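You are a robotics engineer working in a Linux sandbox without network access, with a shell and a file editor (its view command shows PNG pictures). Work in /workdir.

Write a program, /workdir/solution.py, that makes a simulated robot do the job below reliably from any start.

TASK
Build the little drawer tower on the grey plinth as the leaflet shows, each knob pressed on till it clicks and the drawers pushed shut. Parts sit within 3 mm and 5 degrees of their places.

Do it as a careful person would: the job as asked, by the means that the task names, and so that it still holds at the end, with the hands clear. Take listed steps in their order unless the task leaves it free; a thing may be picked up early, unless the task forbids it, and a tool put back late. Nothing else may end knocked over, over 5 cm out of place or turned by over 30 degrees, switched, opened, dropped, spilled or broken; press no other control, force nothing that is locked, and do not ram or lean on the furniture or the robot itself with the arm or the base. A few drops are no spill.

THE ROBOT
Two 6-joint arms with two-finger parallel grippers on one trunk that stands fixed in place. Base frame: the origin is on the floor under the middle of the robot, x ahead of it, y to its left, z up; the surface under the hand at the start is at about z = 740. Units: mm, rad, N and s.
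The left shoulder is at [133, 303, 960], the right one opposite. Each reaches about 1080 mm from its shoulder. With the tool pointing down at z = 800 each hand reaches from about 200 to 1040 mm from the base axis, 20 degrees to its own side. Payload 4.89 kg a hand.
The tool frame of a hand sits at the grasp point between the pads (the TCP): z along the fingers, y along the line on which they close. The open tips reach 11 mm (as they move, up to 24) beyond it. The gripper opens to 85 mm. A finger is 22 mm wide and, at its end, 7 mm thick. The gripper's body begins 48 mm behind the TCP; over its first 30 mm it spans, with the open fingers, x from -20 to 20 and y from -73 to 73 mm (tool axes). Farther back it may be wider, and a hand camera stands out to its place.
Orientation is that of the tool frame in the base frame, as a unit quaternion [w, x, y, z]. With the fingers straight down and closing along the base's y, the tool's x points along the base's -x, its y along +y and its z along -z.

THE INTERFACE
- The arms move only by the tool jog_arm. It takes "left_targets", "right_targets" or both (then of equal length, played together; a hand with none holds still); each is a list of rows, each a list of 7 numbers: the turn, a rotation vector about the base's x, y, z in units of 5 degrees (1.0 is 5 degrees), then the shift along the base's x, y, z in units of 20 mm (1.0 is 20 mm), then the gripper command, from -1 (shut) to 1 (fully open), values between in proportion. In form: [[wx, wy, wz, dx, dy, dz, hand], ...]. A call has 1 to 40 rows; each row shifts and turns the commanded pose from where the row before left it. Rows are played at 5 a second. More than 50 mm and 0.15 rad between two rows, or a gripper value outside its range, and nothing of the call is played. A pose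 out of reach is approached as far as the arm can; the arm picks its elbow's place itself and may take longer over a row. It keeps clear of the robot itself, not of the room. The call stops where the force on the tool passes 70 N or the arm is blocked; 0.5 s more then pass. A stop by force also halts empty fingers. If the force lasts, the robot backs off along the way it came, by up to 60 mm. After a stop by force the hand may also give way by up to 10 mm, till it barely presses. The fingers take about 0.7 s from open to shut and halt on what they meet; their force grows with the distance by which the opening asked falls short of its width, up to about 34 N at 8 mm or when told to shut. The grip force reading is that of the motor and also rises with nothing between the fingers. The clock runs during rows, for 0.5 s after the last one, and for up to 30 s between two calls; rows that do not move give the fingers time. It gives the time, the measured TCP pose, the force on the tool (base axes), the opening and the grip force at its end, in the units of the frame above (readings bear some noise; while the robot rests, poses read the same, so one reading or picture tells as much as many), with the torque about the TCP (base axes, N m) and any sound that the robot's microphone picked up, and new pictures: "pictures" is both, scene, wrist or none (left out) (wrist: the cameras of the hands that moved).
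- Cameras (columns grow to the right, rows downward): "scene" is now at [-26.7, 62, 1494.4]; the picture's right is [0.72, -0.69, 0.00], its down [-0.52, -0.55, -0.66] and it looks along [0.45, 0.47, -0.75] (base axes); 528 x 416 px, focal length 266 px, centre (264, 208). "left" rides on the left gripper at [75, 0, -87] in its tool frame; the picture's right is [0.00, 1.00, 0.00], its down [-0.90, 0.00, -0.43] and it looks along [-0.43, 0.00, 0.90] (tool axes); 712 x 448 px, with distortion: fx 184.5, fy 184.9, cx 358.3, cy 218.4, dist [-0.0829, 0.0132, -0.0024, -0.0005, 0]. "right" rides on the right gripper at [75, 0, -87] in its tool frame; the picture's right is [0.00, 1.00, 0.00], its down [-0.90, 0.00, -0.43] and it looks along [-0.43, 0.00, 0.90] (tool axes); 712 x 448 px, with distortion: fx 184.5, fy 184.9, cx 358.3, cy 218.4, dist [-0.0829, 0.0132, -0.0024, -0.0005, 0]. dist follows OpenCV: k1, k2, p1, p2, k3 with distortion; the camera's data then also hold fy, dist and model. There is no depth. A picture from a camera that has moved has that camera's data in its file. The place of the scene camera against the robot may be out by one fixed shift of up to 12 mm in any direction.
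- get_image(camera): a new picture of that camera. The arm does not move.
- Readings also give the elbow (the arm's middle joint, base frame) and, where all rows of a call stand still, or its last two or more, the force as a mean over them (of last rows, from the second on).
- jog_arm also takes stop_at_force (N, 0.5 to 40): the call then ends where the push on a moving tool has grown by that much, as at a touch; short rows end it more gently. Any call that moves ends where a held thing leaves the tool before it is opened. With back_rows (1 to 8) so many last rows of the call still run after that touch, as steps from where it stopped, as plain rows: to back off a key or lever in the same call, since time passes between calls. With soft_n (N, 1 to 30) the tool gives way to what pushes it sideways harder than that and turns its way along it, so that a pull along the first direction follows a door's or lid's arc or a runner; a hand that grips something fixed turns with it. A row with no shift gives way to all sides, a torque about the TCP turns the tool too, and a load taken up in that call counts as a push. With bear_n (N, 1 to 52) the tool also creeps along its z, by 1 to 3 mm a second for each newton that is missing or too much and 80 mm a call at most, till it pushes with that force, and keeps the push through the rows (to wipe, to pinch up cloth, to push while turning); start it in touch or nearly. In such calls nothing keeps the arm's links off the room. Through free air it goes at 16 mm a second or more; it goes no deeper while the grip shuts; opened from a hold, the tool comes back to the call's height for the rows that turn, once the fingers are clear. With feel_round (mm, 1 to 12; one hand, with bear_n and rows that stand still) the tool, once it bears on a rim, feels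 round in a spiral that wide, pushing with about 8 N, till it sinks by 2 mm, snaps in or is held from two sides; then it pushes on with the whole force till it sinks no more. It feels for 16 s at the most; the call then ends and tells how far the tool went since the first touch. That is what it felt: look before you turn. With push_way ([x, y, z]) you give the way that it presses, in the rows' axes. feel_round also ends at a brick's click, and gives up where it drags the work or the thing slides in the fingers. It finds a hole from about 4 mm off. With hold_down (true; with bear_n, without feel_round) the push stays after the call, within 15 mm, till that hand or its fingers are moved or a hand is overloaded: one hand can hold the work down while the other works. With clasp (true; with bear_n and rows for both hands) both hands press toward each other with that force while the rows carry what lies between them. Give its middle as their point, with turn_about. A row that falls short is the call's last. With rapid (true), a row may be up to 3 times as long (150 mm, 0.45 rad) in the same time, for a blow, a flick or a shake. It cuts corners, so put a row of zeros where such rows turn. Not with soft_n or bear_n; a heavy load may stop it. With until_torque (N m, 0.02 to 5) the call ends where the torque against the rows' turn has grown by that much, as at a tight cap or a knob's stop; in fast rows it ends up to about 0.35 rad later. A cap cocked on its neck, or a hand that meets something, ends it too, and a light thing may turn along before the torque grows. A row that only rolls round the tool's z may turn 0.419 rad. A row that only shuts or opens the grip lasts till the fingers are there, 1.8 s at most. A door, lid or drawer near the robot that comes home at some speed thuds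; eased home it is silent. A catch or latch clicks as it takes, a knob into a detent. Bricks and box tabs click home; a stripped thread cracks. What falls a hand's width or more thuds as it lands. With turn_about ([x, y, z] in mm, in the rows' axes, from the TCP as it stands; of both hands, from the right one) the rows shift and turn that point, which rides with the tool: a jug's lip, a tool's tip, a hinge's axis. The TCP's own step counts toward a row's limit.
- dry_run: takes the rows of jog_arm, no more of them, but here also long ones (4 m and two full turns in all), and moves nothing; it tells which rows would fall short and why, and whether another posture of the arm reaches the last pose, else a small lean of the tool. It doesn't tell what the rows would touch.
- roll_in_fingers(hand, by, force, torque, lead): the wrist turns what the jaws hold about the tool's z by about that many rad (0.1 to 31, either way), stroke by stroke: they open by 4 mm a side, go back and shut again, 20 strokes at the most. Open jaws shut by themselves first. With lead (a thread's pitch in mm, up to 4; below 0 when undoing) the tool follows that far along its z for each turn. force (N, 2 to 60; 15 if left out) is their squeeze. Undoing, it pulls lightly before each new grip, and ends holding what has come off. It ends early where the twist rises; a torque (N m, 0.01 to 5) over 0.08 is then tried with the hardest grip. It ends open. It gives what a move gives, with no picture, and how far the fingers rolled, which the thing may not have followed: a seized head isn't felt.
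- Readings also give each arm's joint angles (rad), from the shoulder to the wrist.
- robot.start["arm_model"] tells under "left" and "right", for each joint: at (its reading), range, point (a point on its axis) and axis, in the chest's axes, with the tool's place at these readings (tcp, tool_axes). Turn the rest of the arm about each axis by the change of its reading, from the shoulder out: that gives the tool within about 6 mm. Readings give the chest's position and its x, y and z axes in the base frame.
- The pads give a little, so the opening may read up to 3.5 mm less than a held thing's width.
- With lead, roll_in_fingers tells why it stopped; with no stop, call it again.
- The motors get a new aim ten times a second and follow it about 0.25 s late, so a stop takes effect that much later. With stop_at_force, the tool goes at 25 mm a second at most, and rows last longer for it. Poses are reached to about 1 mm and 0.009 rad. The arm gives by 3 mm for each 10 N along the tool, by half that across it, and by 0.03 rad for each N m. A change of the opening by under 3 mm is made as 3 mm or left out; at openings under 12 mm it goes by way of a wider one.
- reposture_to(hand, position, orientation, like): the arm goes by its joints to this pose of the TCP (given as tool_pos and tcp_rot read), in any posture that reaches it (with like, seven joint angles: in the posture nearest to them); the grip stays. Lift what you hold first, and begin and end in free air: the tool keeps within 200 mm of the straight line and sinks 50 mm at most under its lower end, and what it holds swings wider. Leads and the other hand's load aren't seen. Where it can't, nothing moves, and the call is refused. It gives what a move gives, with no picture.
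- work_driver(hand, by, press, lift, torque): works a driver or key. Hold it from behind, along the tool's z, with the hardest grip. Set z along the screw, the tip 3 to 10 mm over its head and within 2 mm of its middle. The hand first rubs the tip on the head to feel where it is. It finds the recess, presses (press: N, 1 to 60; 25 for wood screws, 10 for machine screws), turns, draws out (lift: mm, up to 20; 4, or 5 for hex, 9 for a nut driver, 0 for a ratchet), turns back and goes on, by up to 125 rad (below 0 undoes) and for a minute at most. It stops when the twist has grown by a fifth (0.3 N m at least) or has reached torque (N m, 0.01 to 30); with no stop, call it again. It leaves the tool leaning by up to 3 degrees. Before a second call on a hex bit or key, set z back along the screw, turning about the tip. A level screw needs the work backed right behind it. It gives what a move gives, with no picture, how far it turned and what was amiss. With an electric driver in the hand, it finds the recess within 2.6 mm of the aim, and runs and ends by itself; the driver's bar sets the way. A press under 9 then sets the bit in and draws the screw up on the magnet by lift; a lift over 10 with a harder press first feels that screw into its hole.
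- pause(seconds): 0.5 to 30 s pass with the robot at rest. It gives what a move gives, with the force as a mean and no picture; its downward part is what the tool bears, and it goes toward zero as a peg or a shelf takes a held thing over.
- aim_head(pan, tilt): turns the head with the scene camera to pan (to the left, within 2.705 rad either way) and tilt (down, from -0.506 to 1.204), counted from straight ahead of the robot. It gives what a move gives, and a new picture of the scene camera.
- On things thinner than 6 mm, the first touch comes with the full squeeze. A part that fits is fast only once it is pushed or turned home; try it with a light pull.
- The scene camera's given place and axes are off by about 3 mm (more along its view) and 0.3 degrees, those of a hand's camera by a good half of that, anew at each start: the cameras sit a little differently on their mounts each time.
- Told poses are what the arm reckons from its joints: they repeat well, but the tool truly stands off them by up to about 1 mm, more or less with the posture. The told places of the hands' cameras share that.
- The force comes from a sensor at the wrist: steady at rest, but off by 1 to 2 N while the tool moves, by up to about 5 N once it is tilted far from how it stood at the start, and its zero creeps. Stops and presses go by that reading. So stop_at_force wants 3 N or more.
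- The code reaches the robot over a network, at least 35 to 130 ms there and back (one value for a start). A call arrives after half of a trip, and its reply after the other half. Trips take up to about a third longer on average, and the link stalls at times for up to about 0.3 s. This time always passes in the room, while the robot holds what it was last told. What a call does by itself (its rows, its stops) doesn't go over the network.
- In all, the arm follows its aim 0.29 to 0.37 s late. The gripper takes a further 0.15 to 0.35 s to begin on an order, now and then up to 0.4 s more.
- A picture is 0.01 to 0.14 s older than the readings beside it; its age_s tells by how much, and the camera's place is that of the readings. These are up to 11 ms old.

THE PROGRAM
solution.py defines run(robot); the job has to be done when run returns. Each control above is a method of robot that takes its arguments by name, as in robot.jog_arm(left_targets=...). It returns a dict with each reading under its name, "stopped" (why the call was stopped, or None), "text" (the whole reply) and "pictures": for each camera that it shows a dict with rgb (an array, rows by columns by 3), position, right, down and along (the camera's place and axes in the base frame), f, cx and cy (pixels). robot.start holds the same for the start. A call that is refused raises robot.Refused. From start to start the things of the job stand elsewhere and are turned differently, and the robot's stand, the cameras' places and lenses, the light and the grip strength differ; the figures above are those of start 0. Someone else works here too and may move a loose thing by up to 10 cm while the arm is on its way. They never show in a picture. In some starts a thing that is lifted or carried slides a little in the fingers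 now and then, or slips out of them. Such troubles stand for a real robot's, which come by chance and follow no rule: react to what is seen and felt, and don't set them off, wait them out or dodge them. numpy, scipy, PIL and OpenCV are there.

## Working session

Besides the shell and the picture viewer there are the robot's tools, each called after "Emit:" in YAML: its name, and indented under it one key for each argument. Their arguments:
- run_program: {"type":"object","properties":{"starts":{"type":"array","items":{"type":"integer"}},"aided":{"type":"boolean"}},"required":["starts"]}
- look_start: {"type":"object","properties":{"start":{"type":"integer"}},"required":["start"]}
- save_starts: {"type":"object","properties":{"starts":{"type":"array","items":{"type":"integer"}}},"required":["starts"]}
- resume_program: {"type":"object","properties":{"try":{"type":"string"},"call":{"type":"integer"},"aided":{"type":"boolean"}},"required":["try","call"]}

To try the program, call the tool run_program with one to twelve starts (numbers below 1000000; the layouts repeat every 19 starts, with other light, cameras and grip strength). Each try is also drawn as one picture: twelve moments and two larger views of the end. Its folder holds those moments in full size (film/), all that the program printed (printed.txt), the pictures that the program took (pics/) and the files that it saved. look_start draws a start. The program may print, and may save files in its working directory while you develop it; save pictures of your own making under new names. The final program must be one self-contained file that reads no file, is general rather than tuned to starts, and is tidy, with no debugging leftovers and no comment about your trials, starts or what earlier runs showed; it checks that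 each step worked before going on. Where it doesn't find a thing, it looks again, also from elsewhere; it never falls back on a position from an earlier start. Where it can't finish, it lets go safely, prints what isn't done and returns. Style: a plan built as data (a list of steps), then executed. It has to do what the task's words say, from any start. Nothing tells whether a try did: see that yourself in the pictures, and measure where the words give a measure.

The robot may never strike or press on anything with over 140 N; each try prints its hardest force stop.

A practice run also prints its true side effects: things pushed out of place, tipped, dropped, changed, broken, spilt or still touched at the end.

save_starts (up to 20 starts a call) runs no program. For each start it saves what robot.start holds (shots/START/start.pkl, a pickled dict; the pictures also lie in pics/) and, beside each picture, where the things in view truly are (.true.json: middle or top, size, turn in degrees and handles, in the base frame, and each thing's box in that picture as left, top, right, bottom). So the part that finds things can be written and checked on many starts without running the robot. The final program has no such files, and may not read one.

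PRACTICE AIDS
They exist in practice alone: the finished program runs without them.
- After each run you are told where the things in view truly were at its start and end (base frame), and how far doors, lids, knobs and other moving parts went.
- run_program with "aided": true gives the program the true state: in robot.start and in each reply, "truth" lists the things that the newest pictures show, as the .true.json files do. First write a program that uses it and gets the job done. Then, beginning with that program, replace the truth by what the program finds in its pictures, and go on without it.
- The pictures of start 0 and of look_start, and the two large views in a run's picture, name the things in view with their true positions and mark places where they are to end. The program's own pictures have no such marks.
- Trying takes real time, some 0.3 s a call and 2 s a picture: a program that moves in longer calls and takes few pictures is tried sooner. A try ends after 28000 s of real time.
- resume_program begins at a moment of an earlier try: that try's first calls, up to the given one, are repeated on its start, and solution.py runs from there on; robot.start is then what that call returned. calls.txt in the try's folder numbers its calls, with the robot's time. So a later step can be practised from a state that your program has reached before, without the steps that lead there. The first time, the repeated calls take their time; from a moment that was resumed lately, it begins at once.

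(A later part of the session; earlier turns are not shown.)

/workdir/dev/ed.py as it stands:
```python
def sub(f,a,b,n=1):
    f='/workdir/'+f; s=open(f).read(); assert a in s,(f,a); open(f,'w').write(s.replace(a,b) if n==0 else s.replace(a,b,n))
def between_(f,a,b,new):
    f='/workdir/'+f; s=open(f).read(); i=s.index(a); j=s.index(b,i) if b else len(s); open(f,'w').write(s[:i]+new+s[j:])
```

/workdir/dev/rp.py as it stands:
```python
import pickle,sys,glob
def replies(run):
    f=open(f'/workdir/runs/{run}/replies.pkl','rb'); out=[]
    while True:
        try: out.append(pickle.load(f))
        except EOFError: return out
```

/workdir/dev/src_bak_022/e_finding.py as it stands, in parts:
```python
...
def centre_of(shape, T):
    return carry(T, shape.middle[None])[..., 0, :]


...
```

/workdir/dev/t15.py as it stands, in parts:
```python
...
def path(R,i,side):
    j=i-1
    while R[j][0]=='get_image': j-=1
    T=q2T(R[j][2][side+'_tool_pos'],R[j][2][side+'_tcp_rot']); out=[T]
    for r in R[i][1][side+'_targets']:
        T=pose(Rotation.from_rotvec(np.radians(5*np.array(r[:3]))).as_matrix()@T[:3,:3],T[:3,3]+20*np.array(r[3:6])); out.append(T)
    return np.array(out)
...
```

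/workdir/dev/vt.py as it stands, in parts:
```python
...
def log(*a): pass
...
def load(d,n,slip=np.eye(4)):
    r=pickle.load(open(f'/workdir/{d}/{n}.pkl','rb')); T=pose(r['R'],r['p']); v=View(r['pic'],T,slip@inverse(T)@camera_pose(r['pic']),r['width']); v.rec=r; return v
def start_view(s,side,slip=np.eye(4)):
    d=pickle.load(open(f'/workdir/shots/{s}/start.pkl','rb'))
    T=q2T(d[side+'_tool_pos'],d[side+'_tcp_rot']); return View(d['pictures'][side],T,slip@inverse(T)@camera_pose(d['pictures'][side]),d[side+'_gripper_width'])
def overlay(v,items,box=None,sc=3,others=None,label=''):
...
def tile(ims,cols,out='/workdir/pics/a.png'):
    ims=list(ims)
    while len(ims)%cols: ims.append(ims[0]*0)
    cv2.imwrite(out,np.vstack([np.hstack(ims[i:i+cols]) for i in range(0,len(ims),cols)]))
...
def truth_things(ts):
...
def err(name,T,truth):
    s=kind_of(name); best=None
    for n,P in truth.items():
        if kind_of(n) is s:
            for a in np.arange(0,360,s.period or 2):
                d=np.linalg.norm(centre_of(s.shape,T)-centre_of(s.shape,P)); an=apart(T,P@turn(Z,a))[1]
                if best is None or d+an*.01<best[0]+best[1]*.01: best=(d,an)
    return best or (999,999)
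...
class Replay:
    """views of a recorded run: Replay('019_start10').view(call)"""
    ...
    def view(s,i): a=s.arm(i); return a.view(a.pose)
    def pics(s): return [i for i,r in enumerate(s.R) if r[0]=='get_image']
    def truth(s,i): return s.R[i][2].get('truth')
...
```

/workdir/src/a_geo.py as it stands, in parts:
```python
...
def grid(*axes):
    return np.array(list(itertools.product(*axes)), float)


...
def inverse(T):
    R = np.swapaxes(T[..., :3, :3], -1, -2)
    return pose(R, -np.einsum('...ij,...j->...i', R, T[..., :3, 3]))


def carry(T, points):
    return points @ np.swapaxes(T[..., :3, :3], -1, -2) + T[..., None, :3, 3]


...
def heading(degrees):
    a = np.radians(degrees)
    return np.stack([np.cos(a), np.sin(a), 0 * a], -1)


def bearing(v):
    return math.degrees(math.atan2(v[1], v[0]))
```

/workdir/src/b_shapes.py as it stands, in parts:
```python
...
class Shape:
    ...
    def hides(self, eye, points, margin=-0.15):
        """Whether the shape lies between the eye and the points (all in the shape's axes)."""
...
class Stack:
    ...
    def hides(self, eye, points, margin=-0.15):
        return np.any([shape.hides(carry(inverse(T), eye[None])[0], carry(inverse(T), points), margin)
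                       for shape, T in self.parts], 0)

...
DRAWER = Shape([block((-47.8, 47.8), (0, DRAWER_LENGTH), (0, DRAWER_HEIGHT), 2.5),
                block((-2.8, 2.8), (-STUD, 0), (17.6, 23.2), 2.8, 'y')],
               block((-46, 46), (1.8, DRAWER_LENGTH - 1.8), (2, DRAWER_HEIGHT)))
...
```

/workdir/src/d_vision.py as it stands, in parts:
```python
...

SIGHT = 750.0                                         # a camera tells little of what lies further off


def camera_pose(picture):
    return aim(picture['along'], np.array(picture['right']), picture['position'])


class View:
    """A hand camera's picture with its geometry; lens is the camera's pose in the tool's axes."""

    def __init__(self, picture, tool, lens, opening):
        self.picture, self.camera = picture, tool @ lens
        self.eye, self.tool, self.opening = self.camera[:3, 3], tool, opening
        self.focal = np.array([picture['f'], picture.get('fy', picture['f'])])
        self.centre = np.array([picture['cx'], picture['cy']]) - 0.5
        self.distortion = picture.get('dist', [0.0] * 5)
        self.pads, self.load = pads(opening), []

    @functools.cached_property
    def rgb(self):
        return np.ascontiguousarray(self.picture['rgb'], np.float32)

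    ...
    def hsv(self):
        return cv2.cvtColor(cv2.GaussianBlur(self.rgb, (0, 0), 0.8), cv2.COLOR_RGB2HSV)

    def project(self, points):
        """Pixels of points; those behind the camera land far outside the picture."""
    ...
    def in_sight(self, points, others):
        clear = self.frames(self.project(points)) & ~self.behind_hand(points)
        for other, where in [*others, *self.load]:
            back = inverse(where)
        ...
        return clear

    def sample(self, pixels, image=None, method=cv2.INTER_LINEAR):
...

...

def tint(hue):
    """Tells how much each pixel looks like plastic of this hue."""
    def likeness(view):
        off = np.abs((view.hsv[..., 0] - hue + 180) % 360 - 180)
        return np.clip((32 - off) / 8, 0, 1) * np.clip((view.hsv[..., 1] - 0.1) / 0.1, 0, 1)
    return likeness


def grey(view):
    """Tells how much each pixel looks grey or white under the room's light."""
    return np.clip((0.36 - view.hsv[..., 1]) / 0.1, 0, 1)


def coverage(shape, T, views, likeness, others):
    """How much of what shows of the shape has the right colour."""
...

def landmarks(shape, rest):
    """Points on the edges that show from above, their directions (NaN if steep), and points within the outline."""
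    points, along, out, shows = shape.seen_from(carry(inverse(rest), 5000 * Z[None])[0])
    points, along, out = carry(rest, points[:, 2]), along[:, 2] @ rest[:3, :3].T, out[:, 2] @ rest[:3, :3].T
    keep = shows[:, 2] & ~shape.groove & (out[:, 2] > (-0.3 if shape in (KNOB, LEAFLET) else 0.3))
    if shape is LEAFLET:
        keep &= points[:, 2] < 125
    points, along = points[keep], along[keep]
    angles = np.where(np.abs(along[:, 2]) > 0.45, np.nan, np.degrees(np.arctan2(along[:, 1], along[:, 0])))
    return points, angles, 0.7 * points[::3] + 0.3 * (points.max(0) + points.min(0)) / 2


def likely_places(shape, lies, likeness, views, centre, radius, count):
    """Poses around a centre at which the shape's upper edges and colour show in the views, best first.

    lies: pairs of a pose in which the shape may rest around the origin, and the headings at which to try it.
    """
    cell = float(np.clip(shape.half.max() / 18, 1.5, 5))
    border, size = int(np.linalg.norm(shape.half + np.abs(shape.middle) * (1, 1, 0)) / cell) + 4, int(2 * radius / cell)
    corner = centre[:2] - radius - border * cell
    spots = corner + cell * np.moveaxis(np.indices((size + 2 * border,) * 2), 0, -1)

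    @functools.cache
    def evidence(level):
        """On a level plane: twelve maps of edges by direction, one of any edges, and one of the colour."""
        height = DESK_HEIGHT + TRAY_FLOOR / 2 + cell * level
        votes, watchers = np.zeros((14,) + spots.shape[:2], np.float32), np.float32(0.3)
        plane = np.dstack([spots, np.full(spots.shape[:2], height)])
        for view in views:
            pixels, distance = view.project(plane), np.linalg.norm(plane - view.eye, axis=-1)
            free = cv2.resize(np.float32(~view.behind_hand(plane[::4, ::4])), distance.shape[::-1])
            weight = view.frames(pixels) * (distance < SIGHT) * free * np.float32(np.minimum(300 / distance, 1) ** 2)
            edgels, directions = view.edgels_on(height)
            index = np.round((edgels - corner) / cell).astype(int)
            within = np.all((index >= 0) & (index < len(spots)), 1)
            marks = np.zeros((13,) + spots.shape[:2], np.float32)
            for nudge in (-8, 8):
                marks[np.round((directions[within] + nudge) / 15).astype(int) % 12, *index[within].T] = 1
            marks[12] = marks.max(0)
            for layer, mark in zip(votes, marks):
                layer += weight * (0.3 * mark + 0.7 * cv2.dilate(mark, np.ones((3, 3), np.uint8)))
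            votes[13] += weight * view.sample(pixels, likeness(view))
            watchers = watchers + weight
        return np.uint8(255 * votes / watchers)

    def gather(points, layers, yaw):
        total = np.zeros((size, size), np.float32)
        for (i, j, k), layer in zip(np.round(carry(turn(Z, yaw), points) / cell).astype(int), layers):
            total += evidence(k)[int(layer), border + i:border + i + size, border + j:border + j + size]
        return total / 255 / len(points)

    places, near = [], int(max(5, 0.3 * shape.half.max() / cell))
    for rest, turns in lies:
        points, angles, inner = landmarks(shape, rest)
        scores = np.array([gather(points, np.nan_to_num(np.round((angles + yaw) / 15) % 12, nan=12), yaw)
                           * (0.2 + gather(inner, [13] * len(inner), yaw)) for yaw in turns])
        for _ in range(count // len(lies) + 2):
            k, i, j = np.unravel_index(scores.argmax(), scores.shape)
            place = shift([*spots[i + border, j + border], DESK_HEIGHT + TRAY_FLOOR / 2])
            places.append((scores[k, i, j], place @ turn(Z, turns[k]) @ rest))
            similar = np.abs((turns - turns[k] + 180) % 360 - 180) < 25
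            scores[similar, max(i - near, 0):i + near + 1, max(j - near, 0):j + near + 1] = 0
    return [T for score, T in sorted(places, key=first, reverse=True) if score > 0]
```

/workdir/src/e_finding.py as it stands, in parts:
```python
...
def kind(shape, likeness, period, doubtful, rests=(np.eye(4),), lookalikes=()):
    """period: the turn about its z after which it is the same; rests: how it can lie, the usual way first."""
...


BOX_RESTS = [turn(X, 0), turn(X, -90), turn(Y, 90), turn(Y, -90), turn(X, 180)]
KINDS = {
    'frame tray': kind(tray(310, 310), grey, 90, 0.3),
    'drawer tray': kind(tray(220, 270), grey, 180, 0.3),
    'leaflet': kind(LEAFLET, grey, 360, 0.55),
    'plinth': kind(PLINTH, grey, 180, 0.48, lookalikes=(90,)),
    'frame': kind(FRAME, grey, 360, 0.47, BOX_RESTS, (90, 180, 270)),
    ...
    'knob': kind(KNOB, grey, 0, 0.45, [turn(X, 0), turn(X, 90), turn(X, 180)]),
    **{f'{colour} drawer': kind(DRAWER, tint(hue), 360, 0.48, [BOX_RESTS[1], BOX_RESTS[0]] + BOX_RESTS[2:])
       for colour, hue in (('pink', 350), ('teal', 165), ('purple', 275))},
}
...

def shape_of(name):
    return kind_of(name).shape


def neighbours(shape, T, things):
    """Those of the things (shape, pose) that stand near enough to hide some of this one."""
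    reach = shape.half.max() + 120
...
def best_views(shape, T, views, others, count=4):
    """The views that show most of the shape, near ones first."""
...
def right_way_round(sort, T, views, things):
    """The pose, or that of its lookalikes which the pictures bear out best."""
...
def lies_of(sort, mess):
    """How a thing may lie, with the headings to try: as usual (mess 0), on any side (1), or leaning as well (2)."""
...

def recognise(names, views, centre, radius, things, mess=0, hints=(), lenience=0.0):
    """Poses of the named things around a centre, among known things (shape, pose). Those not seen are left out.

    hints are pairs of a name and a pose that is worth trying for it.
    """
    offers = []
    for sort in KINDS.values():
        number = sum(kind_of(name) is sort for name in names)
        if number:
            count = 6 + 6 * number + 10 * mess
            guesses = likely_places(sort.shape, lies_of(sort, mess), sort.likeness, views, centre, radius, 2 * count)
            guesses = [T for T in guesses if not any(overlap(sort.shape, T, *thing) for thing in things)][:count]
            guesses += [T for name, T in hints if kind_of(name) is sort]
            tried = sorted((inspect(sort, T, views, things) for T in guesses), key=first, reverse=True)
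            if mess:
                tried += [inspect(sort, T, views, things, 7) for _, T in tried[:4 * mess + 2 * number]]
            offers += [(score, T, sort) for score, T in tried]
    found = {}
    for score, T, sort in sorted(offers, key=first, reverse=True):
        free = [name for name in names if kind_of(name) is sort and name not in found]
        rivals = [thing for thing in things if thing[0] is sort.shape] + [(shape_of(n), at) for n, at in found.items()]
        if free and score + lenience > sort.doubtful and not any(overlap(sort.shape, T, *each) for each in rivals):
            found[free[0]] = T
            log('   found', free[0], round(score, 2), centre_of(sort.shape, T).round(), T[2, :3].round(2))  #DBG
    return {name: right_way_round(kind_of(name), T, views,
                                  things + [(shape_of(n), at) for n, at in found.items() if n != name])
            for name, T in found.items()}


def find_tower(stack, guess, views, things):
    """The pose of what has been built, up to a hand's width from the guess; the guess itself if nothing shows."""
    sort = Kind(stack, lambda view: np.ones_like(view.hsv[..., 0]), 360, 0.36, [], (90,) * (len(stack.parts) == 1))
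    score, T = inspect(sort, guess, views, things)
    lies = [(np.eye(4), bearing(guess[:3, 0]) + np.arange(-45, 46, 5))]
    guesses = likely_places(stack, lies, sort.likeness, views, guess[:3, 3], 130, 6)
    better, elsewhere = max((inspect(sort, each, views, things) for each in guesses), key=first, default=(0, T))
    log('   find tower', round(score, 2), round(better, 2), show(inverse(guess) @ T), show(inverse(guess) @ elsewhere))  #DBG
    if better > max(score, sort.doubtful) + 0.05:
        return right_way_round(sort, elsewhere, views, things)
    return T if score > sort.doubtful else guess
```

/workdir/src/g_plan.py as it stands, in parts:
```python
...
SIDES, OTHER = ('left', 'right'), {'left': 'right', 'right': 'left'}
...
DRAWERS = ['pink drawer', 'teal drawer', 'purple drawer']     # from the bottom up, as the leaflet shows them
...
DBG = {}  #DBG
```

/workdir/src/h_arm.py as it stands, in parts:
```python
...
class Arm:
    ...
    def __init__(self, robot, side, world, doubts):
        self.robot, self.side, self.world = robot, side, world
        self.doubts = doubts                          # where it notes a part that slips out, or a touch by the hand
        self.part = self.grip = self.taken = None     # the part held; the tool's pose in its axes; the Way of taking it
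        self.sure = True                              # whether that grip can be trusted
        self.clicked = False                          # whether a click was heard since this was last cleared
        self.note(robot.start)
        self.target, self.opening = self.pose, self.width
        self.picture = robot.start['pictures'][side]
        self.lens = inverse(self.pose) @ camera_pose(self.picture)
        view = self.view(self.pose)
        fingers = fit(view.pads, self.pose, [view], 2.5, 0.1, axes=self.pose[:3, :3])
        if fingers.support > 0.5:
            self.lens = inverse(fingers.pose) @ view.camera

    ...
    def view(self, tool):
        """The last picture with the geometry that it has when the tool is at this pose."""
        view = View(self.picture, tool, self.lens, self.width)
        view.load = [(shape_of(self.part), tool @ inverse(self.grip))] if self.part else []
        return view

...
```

```bash
cd /workdir && cat > dev/t29.py <<'E'
exec(open('/workdir/dev/vt.py').read())
rows=pickle.load(open('/workdir/data/colours.pkl','rb'))
def hs(c): return cv2.cvtColor(np.float32(c).reshape(1,-1,3),cv2.COLOR_RGB2HSV)[0]
for ref in (None,(1,1,1),(1.05,1,.96),(1.08,1,.93),(1.13,1,.9)):
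    print(ref)
    for n,mid in (('pink drawer',340),('teal drawer',170),('purple drawer',275),('frame 1',0),('plinth',0)):
        A=np.array([np.percentile(((hs(o[n]/(1 if ref is None else h/ref))-(mid,0,0)+(180,0,0))%(360,9,999)-(180,0,0)+(mid,0,0)),[15,50,85],axis=0) for s,side,h,o,m in rows if n in o])
        print('  ',n,'median hue',np.percentile(A[:,1,0],[0,3,50,97,100]).round(),'low',np.percentile(A[:,0,0],[3,50]).round(),'high',np.percentile(A[:,2,0],[50,97]).round(),'S',np.percentile(A[:,1,1],[0,3,50,97,100]).round(2))
for run in ('023_start54','023_start45','022_start28'):
    r=Replay(run)
    for side in SIDES:
        H=np.array([r.R[i][2]['pictures'][side]['rgb'][-40:,280:430].mean((0,1)) for i in r.pics() if side in r.R[i][2]['pictures']])
        print(run,side,len(H),np.percentile(H[:,1],[0,50,100]).round(),np.percentile(H/H[:,1:2],[0,10,50,90,100],axis=0)[:,[0,2]].T.round(2).tolist())
r=Replay('023_start45'); ps=r.pics()
tile([cv2.resize(np.uint8(255*(r.view(i).rgb[...,::-1]/255)**0.6),None,fx=.5,fy=.5) for i in ps[::8][:12]],4)
E
OMP_NUM_THREADS=1 python dev/t29.py
```

```text
None
   pink drawer median hue [325. 334. 348. 359. 362.] low [319. 344.] high [352. 362.] S [0.22 0.25 0.36 0.43 0.45]
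   teal drawer median hue [151. 155. 167. 180. 182.] low [ 26. 162.] high [170. 182.] S [0.29 0.31 0.38 0.45 0.48]
   purple drawer median hue [260. 263. 284. 314. 318.] low [262. 280.] high [288. 316.] S [0.23 0.24 0.29 0.36 0.45]
   frame 1 median hue [-152. -144.  -63.   25.   34.] low [-149. -101.] high [-24.  33.] S [0.02 0.02 0.05 0.12 0.13]
   plinth median hue [-149. -126.  -13.   20.   26.] low [-137.  -21.] high [-5. 26.] S [0.02 0.03 0.07 0.17 0.2 ]
(1, 1, 1)
   pink drawer median hue [267. 293. 325. 340. 342.] low [250. 310.] high [332. 345.] S [0.09 0.17 0.29 0.34 0.36]
   teal drawer median hue [172. 173. 182. 189. 191.] low [168. 177.] high [185. 216.] S [0.37 0.41 0.46 0.51 0.54]
   purple drawer median hue [250. 250. 257. 271. 279.] low [244. 253.] high [262. 280.] S [0.27 0.31 0.35 0.4  0.49]
   frame 1 median hue [-149. -147. -143. -135. -133.] low [-151. -145.] high [-141. -132.] S [0.1  0.11 0.2  0.27 0.28]
   plinth median hue [-147. -143. -135. -121.  -86.] low [-146. -139.] high [-132.  -89.] S [0.04 0.07 0.14 0.22 0.25]
(1.05, 1, 0.96)
   pink drawer median hue [288. 321. 336. 349. 351.] low [266. 329.] high [342. 351.] S [0.13 0.19 0.32 0.37 0.39]
   teal drawer median hue [166. 167. 176. 185. 187.] low [158. 171.] high [180. 195.] S [0.33 0.37 0.42 0.47 0.51]
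   purple drawer median hue [256. 258. 266. 285. 298.] low [251. 262.] high [272. 294.] S [0.24 0.28 0.32 0.38 0.47]
   frame 1 median hue [-148. -145. -138. -109.  -86.] low [-150. -141.] high [-134.  -75.] S [0.02 0.03 0.12 0.2  0.21]
   plinth median hue [-142. -138. -116.  -25.    3.] low [-142. -123.] high [-105.    3.] S [0.03 0.04 0.07 0.15 0.18]
(1.08, 1, 0.93)
   pink drawer median hue [307. 333. 343. 353. 358.] low [285. 338.] high [348. 356.] S [0.15 0.2  0.34 0.39 0.41]
   teal drawer median hue [160. 161. 172. 181. 184.] low [151. 167.] high [174. 186.] S [0.31 0.35 0.4  0.45 0.49]
   purple drawer median hue [262. 263. 274. 294. 311.] low [257. 270.] high [279. 306.] S [0.23 0.26 0.3  0.37 0.45]
   frame 1 median hue [-150. -142. -131.    4.   22.] low [-153. -137.] high [-117.   15.] S [0.02 0.02 0.07 0.16 0.16]
   plinth median hue [-136. -129.  -69.    8.   19.] low [-138.  -79.] high [-45.  20.] S [0.02 0.03 0.05 0.1  0.13]
(1.13, 1, 0.9)
   pink drawer median hue [327. 341. 349. 358. 364.] low [324. 346.] high [353. 360.] S [0.2  0.23 0.37 0.42 0.43]
   teal drawer median hue [153. 156. 166. 176. 180.] low [ 62. 160.] high [168. 179.] S [0.28 0.32 0.37 0.42 0.47]
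   purple drawer median hue [271. 273. 287. 311. 325.] low [267. 282.] high [292. 320.] S [0.24 0.25 0.28 0.35 0.43]
   frame 1 median hue [-137. -129.  -38.   20.   23.] low [-138.  -91.] high [-8. 28.] S [0.03 0.03 0.05 0.11 0.12]
   plinth median hue [-110.  -78.   -2.   17.   21.] low [-94.  -9.] high [ 4. 22.] S [0.03 0.04 0.08 0.14 0.19]
023_start54 left 109 [12. 25. 47.] [[1.17, 1.21, 1.25, 1.3, 1.32], [0.74, 0.78, 0.81, 0.84, 0.88]]
023_start54 right 87 [ 17.  25. 101.] [[1.16, 1.2, 1.28, 1.34, 1.39], [0.69, 0.74, 0.8, 0.86, 0.88]]
023_start45 left 41 [25. 33. 46.] [[1.03, 1.06, 1.09, 1.13, 1.14], [0.85, 0.87, 0.9, 0.95, 0.96]]
023_start45 right 63 [21. 36. 83.] [[1.01, 1.02, 1.07, 1.1, 1.13], [0.86, 0.88, 0.92, 0.99, 0.99]]
022_start28 left 156 [15. 26. 42.] [[1.02, 1.03, 1.07, 1.12, 1.17], [0.82, 0.88, 0.96, 1.01, 1.04]]
022_start28 right 2 [31. 33. 35.] [[0.99, 0.99, 1.01, 1.02, 1.02], [0.97, 0.98, 1.0, 1.01, 1.02]]
```

View /workdir/pics/a.png

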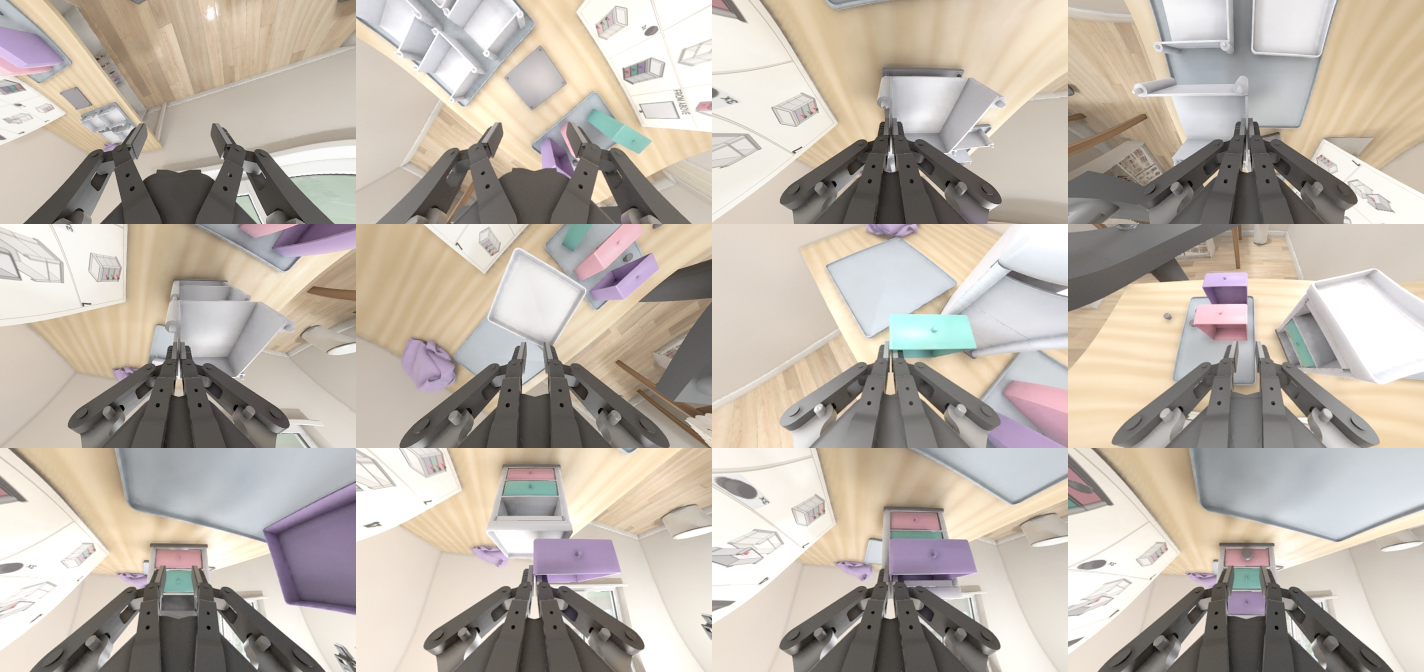

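```bash
cd /workdir/dev && python - <<'E'
from ed import *
sub('src/d_vision.py','''class View:
    """A hand camera's picture with its geometry; lens is the camera's pose in the tool's axes."""

    def __init__(self, picture, tool, lens, opening):
        self.picture, self.camera = picture, tool @ lens
''','''def colour_cast(picture):
    """How a hand camera and the light tint all things, told by the gripper's body at the picture's lower edge."""
    rows, columns = picture['rgb'].shape[:2]
    cast = np.mean(picture['rgb'][-rows // 11:, 2 * columns // 5:3 * columns // 5], (0, 1)) / GRIPPER_COLOUR + 1e-3
    return np.float32(np.clip(cast / cast.mean(), 0.85, 1.15))


class View:
    """A hand camera's picture with its geometry; lens is the camera's pose in the tool's axes."""

    def __init__(self, picture, tool, lens, opening, cast=1.0):
        self.picture, self.camera, self.cast = picture, tool @ lens, cast
''')
sub('src/d_vision.py','''SIGHT = 750.0                                         # a camera tells little of what lies further off
''','''SIGHT = 750.0                                         # a camera tells little of what lies further off
GRIPPER_COLOUR = np.array([1.1, 1.0, 0.92])           # red, green and blue in plain light
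''')
sub('src/d_vision.py',"return cv2.cvtColor(cv2.GaussianBlur(self.rgb, (0, 0), 0.8), cv2.COLOR_RGB2HSV)",
"return cv2.cvtColor(cv2.GaussianBlur(np.minimum(self.rgb / self.cast, 240), (0, 0), 0.8), cv2.COLOR_RGB2HSV)")
between_('src/d_vision.py','def tint(hue):','def grey(view)','''def tint(hue):
    """Tells how much each pixel looks like plastic of this hue. Glare may be any colour."""
    def likeness(view):
        hues, saturation, brightness = np.moveaxis(view.hsv, -1, 0)
        off = np.abs((hues - hue + 180) % 360 - 180)
        coloured = np.clip((40 - off) / 12, 0, 1) * np.clip((saturation - 0.1) / 0.1, 0, 1)
        return np.maximum(coloured, np.float32(0.5) * (brightness * (1 - saturation) > 205))
    return likeness


''')
sub('src/e_finding.py',"(('pink', 350), ('teal', 165), ('purple', 275))","(('pink', 343), ('teal', 170), ('purple', 275))")
sub('src/h_arm.py',"        self.lens = inverse(self.pose) @ camera_pose(self.picture)\n","        self.lens, self.cast = inverse(self.pose) @ camera_pose(self.picture), colour_cast(self.picture)\n")
sub('src/h_arm.py',"view = View(self.picture, tool, self.lens, self.width)","view = View(self.picture, tool, self.lens, self.width, self.cast)")
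sub('dev/vt.py',"d[side+'_gripper_width'])","d[side+'_gripper_width'],colour_cast(d['pictures'][side]))")
E
cd .. && cat > dev/t30.py <<'E'
"""colour coverage of true drawers by each likeness, over recorded runs and start shots"""
exec(open('/workdir/dev/vt.py').read())
def cov(V,T):
    things=[(shape_of(n),P) for n,P in T.items()]; o=[]
    for n in DRAWERS:
        oth=[t for t in things if t[1] is not T[n]]; vs=best_views(DRAWER,T[n],V,neighbours(DRAWER,T[n],oth))
        o.append([coverage(DRAWER,T[n],vs,KINDS[m].likeness,neighbours(DRAWER,T[n],oth)) for m in DRAWERS])
    return np.array(o)
A=[];S=[]
for s in list(range(19))+list(range(100,140)):
    T=truth_things(sum((json.load(open(f'/workdir/shots/{s}/pics/000_{side}.true.json'))['things'] for side in SIDES),[]))
    if all(n in T for n in DRAWERS): A.append(cov([start_view(s,side) for side in SIDES],T)); S.append(s)
for run in sorted(glob.glob('/workdir/runs/02[23]_*')):
    r=Replay(os.path.basename(run)); ps=r.pics()[:6]; T=truth_things([t for i in ps for t in r.truth(i) if 'little' in t['name']])
    A.append(cov([r.view(i) for i in ps],T)); S.append(run[-7:]); print(run[-7:],r.arms['left'].cast,r.arms['right'].cast,A[-1].ravel())
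A=np.array(A); print(np.percentile(A,[0,5,50,95,100],axis=0).reshape(5,9))
for k in range(3): print(DRAWERS[k],[(S[i],A[i,k].round(2).tolist()) for i in np.argsort(A[:,k,k])[:4]])
E
OMP_NUM_THREADS=1 python dev/t30.py
```

```text
start21 [1.   0.98 1.02] [0.93 0.99 1.08] [0.98 0.02 0.02 0.   0.97 0.   0.   0.   0.99]
start22 [0.96 1.   1.04] [1.03 0.99 0.98] [0.99 0.   0.   0.   0.99 0.   0.   0.   1.  ]
start24 [0.91 0.98 1.11] [0.92 0.99 1.1 ] [0.99 0.01 0.01 0.   1.   0.   0.08 0.01 0.89]
start26 [1.06 1.01 0.93] [1.02 1.   0.98] [0.97 0.01 0.02 0.   0.99 0.   0.   0.   1.  ]
start27 [0.98 0.99 1.04] [0.99 0.99 1.02] [1.   0.   0.   0.   0.98 0.   0.11 0.   0.89]
start28 [0.91 0.99 1.1 ] [0.9 1.  1.1] [0.97 0.   0.   0.   0.93 0.   0.12 0.01 0.86]
start30 [0.92 1.   1.07] [1.05 1.   0.94] [0.98 0.   0.   0.   0.99 0.   0.03 0.   0.97]
start35 [0.9  1.02 1.07] [0.99 1.01 1.  ] [0.91 0.08 0.08 0.   0.95 0.   0.02 0.02 0.96]
start38 [1.03 1.02 0.94] [0.99 1.04 0.98] [0.96 0.01 0.01 0.   0.98 0.   0.02 0.02 0.97]
start42 [0.92 0.99 1.09] [0.97 0.99 1.04] [0.95 0.04 0.04 0.   1.   0.   0.07 0.05 0.91]
start43 [0.96 0.98 1.06] [0.97 1.   1.03] [1.   0.   0.   0.   0.99 0.   0.   0.   0.97]
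start45 [0.97 1.01 1.02] [0.98 1.01 1.01] [0.92 0.05 0.05 0.01 0.98 0.   0.   0.   0.99]
start46 [0.92 1.   1.08] [0.95 1.   1.05] [1.   0.   0.   0.   0.99 0.   0.   0.   0.99]
start47 [0.89 0.99 1.12] [0.91 1.   1.08] [1.   0.   0.   0.   0.96 0.   0.08 0.   0.9 ]
start52 [0.99 0.97 1.04] [0.95 0.99 1.06] [1.   0.   0.   0.01 0.97 0.   0.01 0.   0.98]
start54 [1.07 1.   0.93] [1.1  0.99 0.91] [0.87 0.08 0.08 0.   0.96 0.   0.04 0.04 0.94]
[[0.76 0.   0.   0.   0.77 0.   0.   0.   0.11]
 [0.84 0.   0.   0.   0.86 0.   0.   0.   0.68]
 [0.96 0.01 0.02 0.   0.95 0.   0.02 0.01 0.97]
 [1.   0.08 0.1  0.05 1.   0.01 0.31 0.04 1.  ]
 [1.   0.19 0.2  0.07 1.   0.02 0.89 0.08 1.  ]]
pink drawer [(125, [0.76, 0.19, 0.2]), (13, [0.79, 0.03, 0.06]), (135, [0.84, 0.12, 0.15]), (12, [0.84, 0.07, 0.09])]
teal drawer [(111, [0.01, 0.77, 0.0]), (109, [0.01, 0.8, 0.01]), (103, [0.06, 0.81, 0.01]), (108, [0.02, 0.86, 0.02])]
purple drawer [(106, [0.89, 0.0, 0.11]), (131, [0.68, 0.02, 0.32]), (129, [0.34, 0.0, 0.66]), (11, [0.32, 0.01, 0.68])]
```

```bash
cd /workdir/dev && python - <<'E'
from ed import *
between_('src/d_vision.py','def colour_cast(picture):','        self.eye, self.tool','''class View:
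    """A hand camera's picture with its geometry; lens is the camera's pose in the tool's axes."""

    def __init__(self, picture, tool, lens, opening):
        self.picture, self.camera = picture, tool @ lens
''')
sub('src/d_vision.py','''GRIPPER_COLOUR = np.array([1.1, 1.0, 0.92])           # red, green and blue in plain light
''','')
sub('src/d_vision.py',"cv2.GaussianBlur(np.minimum(self.rgb / self.cast, 240), (0, 0), 0.8)","cv2.GaussianBlur(self.rgb, (0, 0), 0.8)")
sub('src/h_arm.py',"        self.lens, self.cast = inverse(self.pose) @ camera_pose(self.picture), colour_cast(self.picture)\n","        self.lens = inverse(self.pose) @ camera_pose(self.picture)\n")
sub('src/h_arm.py',"view = View(self.picture, tool, self.lens, self.width, self.cast)","view = View(self.picture, tool, self.lens, self.width)")
sub('dev/vt.py',"d[side+'_gripper_width'],colour_cast(d['pictures'][side]))","d[side+'_gripper_width'])")
between_('src/d_vision.py','def tint(hue):','def landmarks','''def colourful(hsv):
    """How much each colour looks like that of a drawer, under warm or cold light. Glare may be any colour."""
    hue, saturation, brightness = np.moveaxis(hsv, -1, 0)
    within = np.maximum(36 - angle_between(hue, 168), 70 - angle_between(hue, 312))
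    coloured = np.clip(within / 8, 0, 1) * np.clip((saturation - 0.1) / 0.1, 0, 1)
    return np.maximum(coloured, 0.5 * (brightness * (1 - saturation) > 220))


def grey(hsv):
    """How much each colour looks grey or white under the room's light."""
    return np.clip((0.36 - hsv[..., 1]) / 0.1, 0, 1)


def colours_on(shape, T, views, others):
    """Hue, saturation and brightness at spots all over what shows of the shape."""
    inner = shape.middle + 0.8 * shape.half * grid(*[np.linspace(-1, 1, 5)] * 3)
    colours = [np.zeros((0, 3))]
    for view in views:
        spots = carry(T, inner[shape.hides(carry(inverse(T), view.eye[None])[0], inner, 2.0)])
        spots = spots[view.in_sight(spots, others)]
        if len(spots):
            colours.append(view.sample(view.project(spots), view.hsv, cv2.INTER_NEAREST))
    return np.vstack(colours)


def coverage(shape, T, views, likeness, others):
    """How much of what shows of the shape has the right colour."""
    return np.mean([0.5, *likeness(colours_on(shape, T, views, others))])


''')
sub('src/d_vision.py',"votes[13] += weight * view.sample(pixels, likeness(view))","votes[13] += weight * likeness(view.sample(pixels, view.hsv, cv2.INTER_NEAREST))")
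sub('src/d_vision.py',"similar = np.abs((turns - turns[k] + 180) % 360 - 180) < 25","similar = angle_between(turns, turns[k]) < 25")
sub('src/d_vision.py',"def likely_places(shape, lies, likeness, views, centre, radius, count):","def likely_places(shape, lies, likeness, views, centre, radius, count, things=()):")
sub('src/d_vision.py','''headings at which to try it.
    """''','''headings at which to try it.
    things: shapes with their poses, where it cannot be.
    """''')
sub('src/d_vision.py','''    places, near = [], int(max(5, 0.3 * shape.half.max() / cell))
''','''    places, near = [], int(max(5, 0.3 * shape.half.max() / cell))
    middles, free = spots[border:-border, border:-border], np.ones((size, size), bool)
    for other, where in things:
        local = carry(inverse(where), np.dstack([middles, np.full(free.shape, centre_of(other, where)[2])]))
        free &= np.any(np.abs(local - other.middle) > other.half + 0.7 * shape.half.min(), -1)
''')
sub('src/d_vision.py',"* (0.2 + gather(inner, [13] * len(inner), yaw)) for yaw in turns])","* (0.2 + gather(inner, [13] * len(inner), yaw)) * free for yaw in turns])")
sub('src/a_geo.py','''def bearing(v):''','''def angle_between(a, b):
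    return np.abs((a - b + 180) % 360 - 180)


def bearing(v):''')
between_('src/e_finding.py',"    **{f'{colour} drawer'","def shape_of",'''    'drawer': kind(DRAWER, colourful, 360, 0.48, [BOX_RESTS[1], BOX_RESTS[0], *BOX_RESTS[2:]]),
}
HUES = {'pink drawer': 348, 'teal drawer': 167, 'purple drawer': 288}


@functools.cache
def kind_of(name):
    return next(sort for word, sort in KINDS.items() if word in name)


''')
sub('src/e_finding.py','''def recognise(''','''def by_colour(found, names, views, things):
    """The same finds, the drawers among them named by their hues. The light shifts these, but keeps their order."""
    drawers, hues = [name for name in found if name in HUES], []
    for name in drawers:
        others = things + [(shape_of(other), T) for other, T in found.items() if other != name]
        colours = colours_on(DRAWER, found[name], views, neighbours(DRAWER, found[name], others))
        hues.append(bearing((colourful(colours) * colours[:, 1]) @ heading(colours[:, 0])))
    best = min(itertools.permutations([name for name in names if name in HUES], len(drawers)),
               key=lambda order: sum(angle_between(hue, HUES[name]) ** 2 for hue, name in zip(hues, order)))
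    if drawers: log('   hues', best, np.round(hues))  #DBG
    return {dict(zip(drawers, best)).get(name, name): T for name, T in found.items()}


def recognise(''')
sub('src/e_finding.py','''            guesses = likely_places(sort.shape, lies_of(sort, mess), sort.likeness, views, centre, radius, 2 * count)
''','''            guesses = likely_places(sort.shape, lies_of(sort, mess), sort.likeness, views, centre, radius, 2 * count,
                                    [thing for thing in things if 6 < thing[0].half[2] < 100 and sort.shape.half[2] > 6])
''')
sub('src/e_finding.py',"            for name, T in found.items()}\n\n\ndef find_tower","            for name, T in found.items()}\n\n\ndef find_tower")
sub('src/e_finding.py','''    return {name: right_way_round(kind_of(name), T, views,''','''    found = by_colour(found, names, views, things)
    return {name: right_way_round(kind_of(name), T, views,''')
sub('src/e_finding.py',"lambda view: np.ones_like(view.hsv[..., 0])","lambda hsv: np.ones_like(hsv[..., 0])")
E
cd ..; cat dev/t22.py
```

```text
"""recognition in the recorded surveys: scores of true finds and the best false ones"""
exec(open('/workdir/dev/vt.py').read())
import re
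runs=[os.path.basename(p) for pat in sys.argv[1].split(',') for p in sorted(glob.glob(f'/workdir/runs/{pat}'))]
stat={}
for run in runs:
    r=Replay(run); end=int(re.search(r'STEP.*# (\d+)',open(f'/workdir/runs/{run}/log.txt').read())[1])
    pics=[i for i in r.pics() if i<=end]; views=[r.view(i) for i in pics]
    ts={}
    for i in pics:
        for t in r.truth(i): ts[t['name'],tuple(np.round(np.array(t['centre'][:2])/12))]=t
    tt=truth_things(list(ts.values())); things=[]
    for names,vs,centre,radius in ((DRAWERS,views[:5],AHEAD-150*Y,480),(['drawer tray'],views[:5],tt['drawer tray'][:3,3],160),(['frame tray'],views[:5],AHEAD+200*Y,480),(['plinth'],views[:5],tt['plinth'][:3,3]+[60,40,0],200),(['leaflet'],views[:5],tt['plinth'][:3,3],520),(KNOBS,views,tt['drawer tray'][:3,3],270),(FRAMES+['top'],views,tt['frame tray'][:3,3],220)):
        got=[]
        def log(*a):
            if a[0]=='   found': got.append((a[1],a[2]))
        found=recognise(names,vs,centre,radius,things); things+=[(shape_of(n),T) for n,T in found.items()]
        for n in names:
            k=n.rstrip(' 0123456789').split()[-1] if 'tray' not in n else n
            if n not in found: print(run,n,'missing'); continue
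            d,a=err(n,found[n],tt); s=dict(got)[n]
            if d>(30 if n=='leaflet' else 7) or a>5 and 'knob' not in n: print(run,n,'wrong',round(d),round(a),s)
            else: stat.setdefault(k,[]).append((s,d))
for k,v in stat.items(): v=np.array(v); print(k,len(v),'score',np.percentile(v[:,0],[0,10,50]),'err',np.percentile(v[:,1],[50,90,100]))
```

```bash
cd /workdir && python - <<'E'
import sys; sys.path.insert(0,'dev')
from ed import *
sub('dev/t22.py',"end=int(re.search(r'STEP.*# (\\d+)',open(f'/workdir/runs/{run}/log.txt').read())[1])","end=int(re.search(r'STEP.*# (\\d+)',open(f'/workdir/runs/{run}/log.txt').read()+'STEP # 37')[1])")
sub('dev/t22.py',"            if a[0]=='   found': got.append((a[1],a[2]))","            if a[0]=='   found': got.append((a[1],a[2]))\n            if a[0]=='   hues': print(run,a[1:])")
sub('dev/t22.py',"d,a=err(n,found[n],tt); s=dict(got)[n]","d,a=err(n,found[n],{n:tt[n]} if n in DRAWERS else tt); s=dict(got).get(n,0)")
E
export OMP_NUM_THREADS=1; (python dev/t22.py '023_*' > /tmp/a.txt 2>&1 &  python dev/t22.py '022_*' > /tmp/b.txt 2>&1; wait); cat /tmp/a.txt /tmp/b.txt
```

```text
023_start38 (('teal drawer', 'purple drawer', 'pink drawer'), array([160., -70.,  -5.]))
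023_start42 (('teal drawer', 'pink drawer', 'purple drawer'), array([172., -15., -86.]))
023_start43 (('purple drawer', 'teal drawer', 'pink drawer'), array([-83., 169., -12.]))
023_start45 (('purple drawer', 'teal drawer', 'pink drawer'), array([-84., 170., -16.]))
023_start46 (('pink drawer', 'purple drawer', 'teal drawer'), array([-22., -93., 179.]))
023_start47 (('teal drawer', 'purple drawer', 'pink drawer'), array([178., -98., -23.]))
023_start52 (('pink drawer', 'purple drawer', 'teal drawer'), array([-15., -81., 175.]))
023_start54 (('pink drawer', 'purple drawer', 'teal drawer'), array([ -1., -44., 155.]))
023_start54 frame 3 missing
023_start54 top missing
drawer 24 score [0.53 0.56 0.63] err [1.57 2.52 3.43]
drawer tray 8 score [0.48 0.5  0.54] err [3.05 4.16 4.35]
frame tray 8 score [0.42 0.47 0.51] err [1.98 3.33 3.73]
plinth 8 score [0.61 0.62 0.64] err [2.19 2.6  2.6 ]
leaflet 8 score [0.66 0.71 0.75] err [3.04 4.89 4.95]
knob 24 score [0.52 0.54 0.62] err [0.94 2.78 3.24]
frame 23 score [0.54 0.57 0.71] err [1.05 1.48 3.62]
top 7 score [0.49 0.58 0.69] err [0.83 1.42 1.77]
022_start21 (('teal drawer', 'pink drawer', 'purple drawer'), array([175., -19., -88.]))
022_start22 (('purple drawer', 'pink drawer', 'teal drawer'), array([-85., -15., 171.]))
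022_start22 leaflet missing
022_start24 (('purple drawer', 'pink drawer', 'teal drawer'), array([-90., -18., 176.]))
022_start26 (('purple drawer', 'pink drawer', 'teal drawer'), array([-71., -11., 167.]))
022_start27 (('purple drawer', 'pink drawer', 'teal drawer'), array([-79., -14., 172.]))
022_start28 (('pink drawer', 'teal drawer', 'purple drawer'), array([-19., 173., -93.]))
022_start30 (('purple drawer', 'pink drawer', 'teal drawer'), array([-82., -13., 170.]))
022_start30 leaflet missing
022_start35 (('teal drawer', 'pink drawer', 'purple drawer'), array([165., -10., -78.]))
drawer 24 score [0.54 0.58 0.63] err [1.46 2.42 4.78]
drawer tray 8 score [0.51 0.51 0.55] err [3.07 4.11 4.28]
frame tray 8 score [0.43 0.45 0.55] err [3.14 4.65 4.83]
plinth 8 score [0.63 0.64 0.68] err [2.06 3.91 4.57]
leaflet 6 score [0.66 0.68 0.73] err [3.98 6.   6.08]
knob 24 score [0.51 0.56 0.6 ] err [1.23 1.74 2.06]
frame 24 score [0.55 0.63 0.71] err [0.71 1.07 1.12]
top 8 score [0.51 0.57 0.67] err [1.21 1.42 1.52]
```

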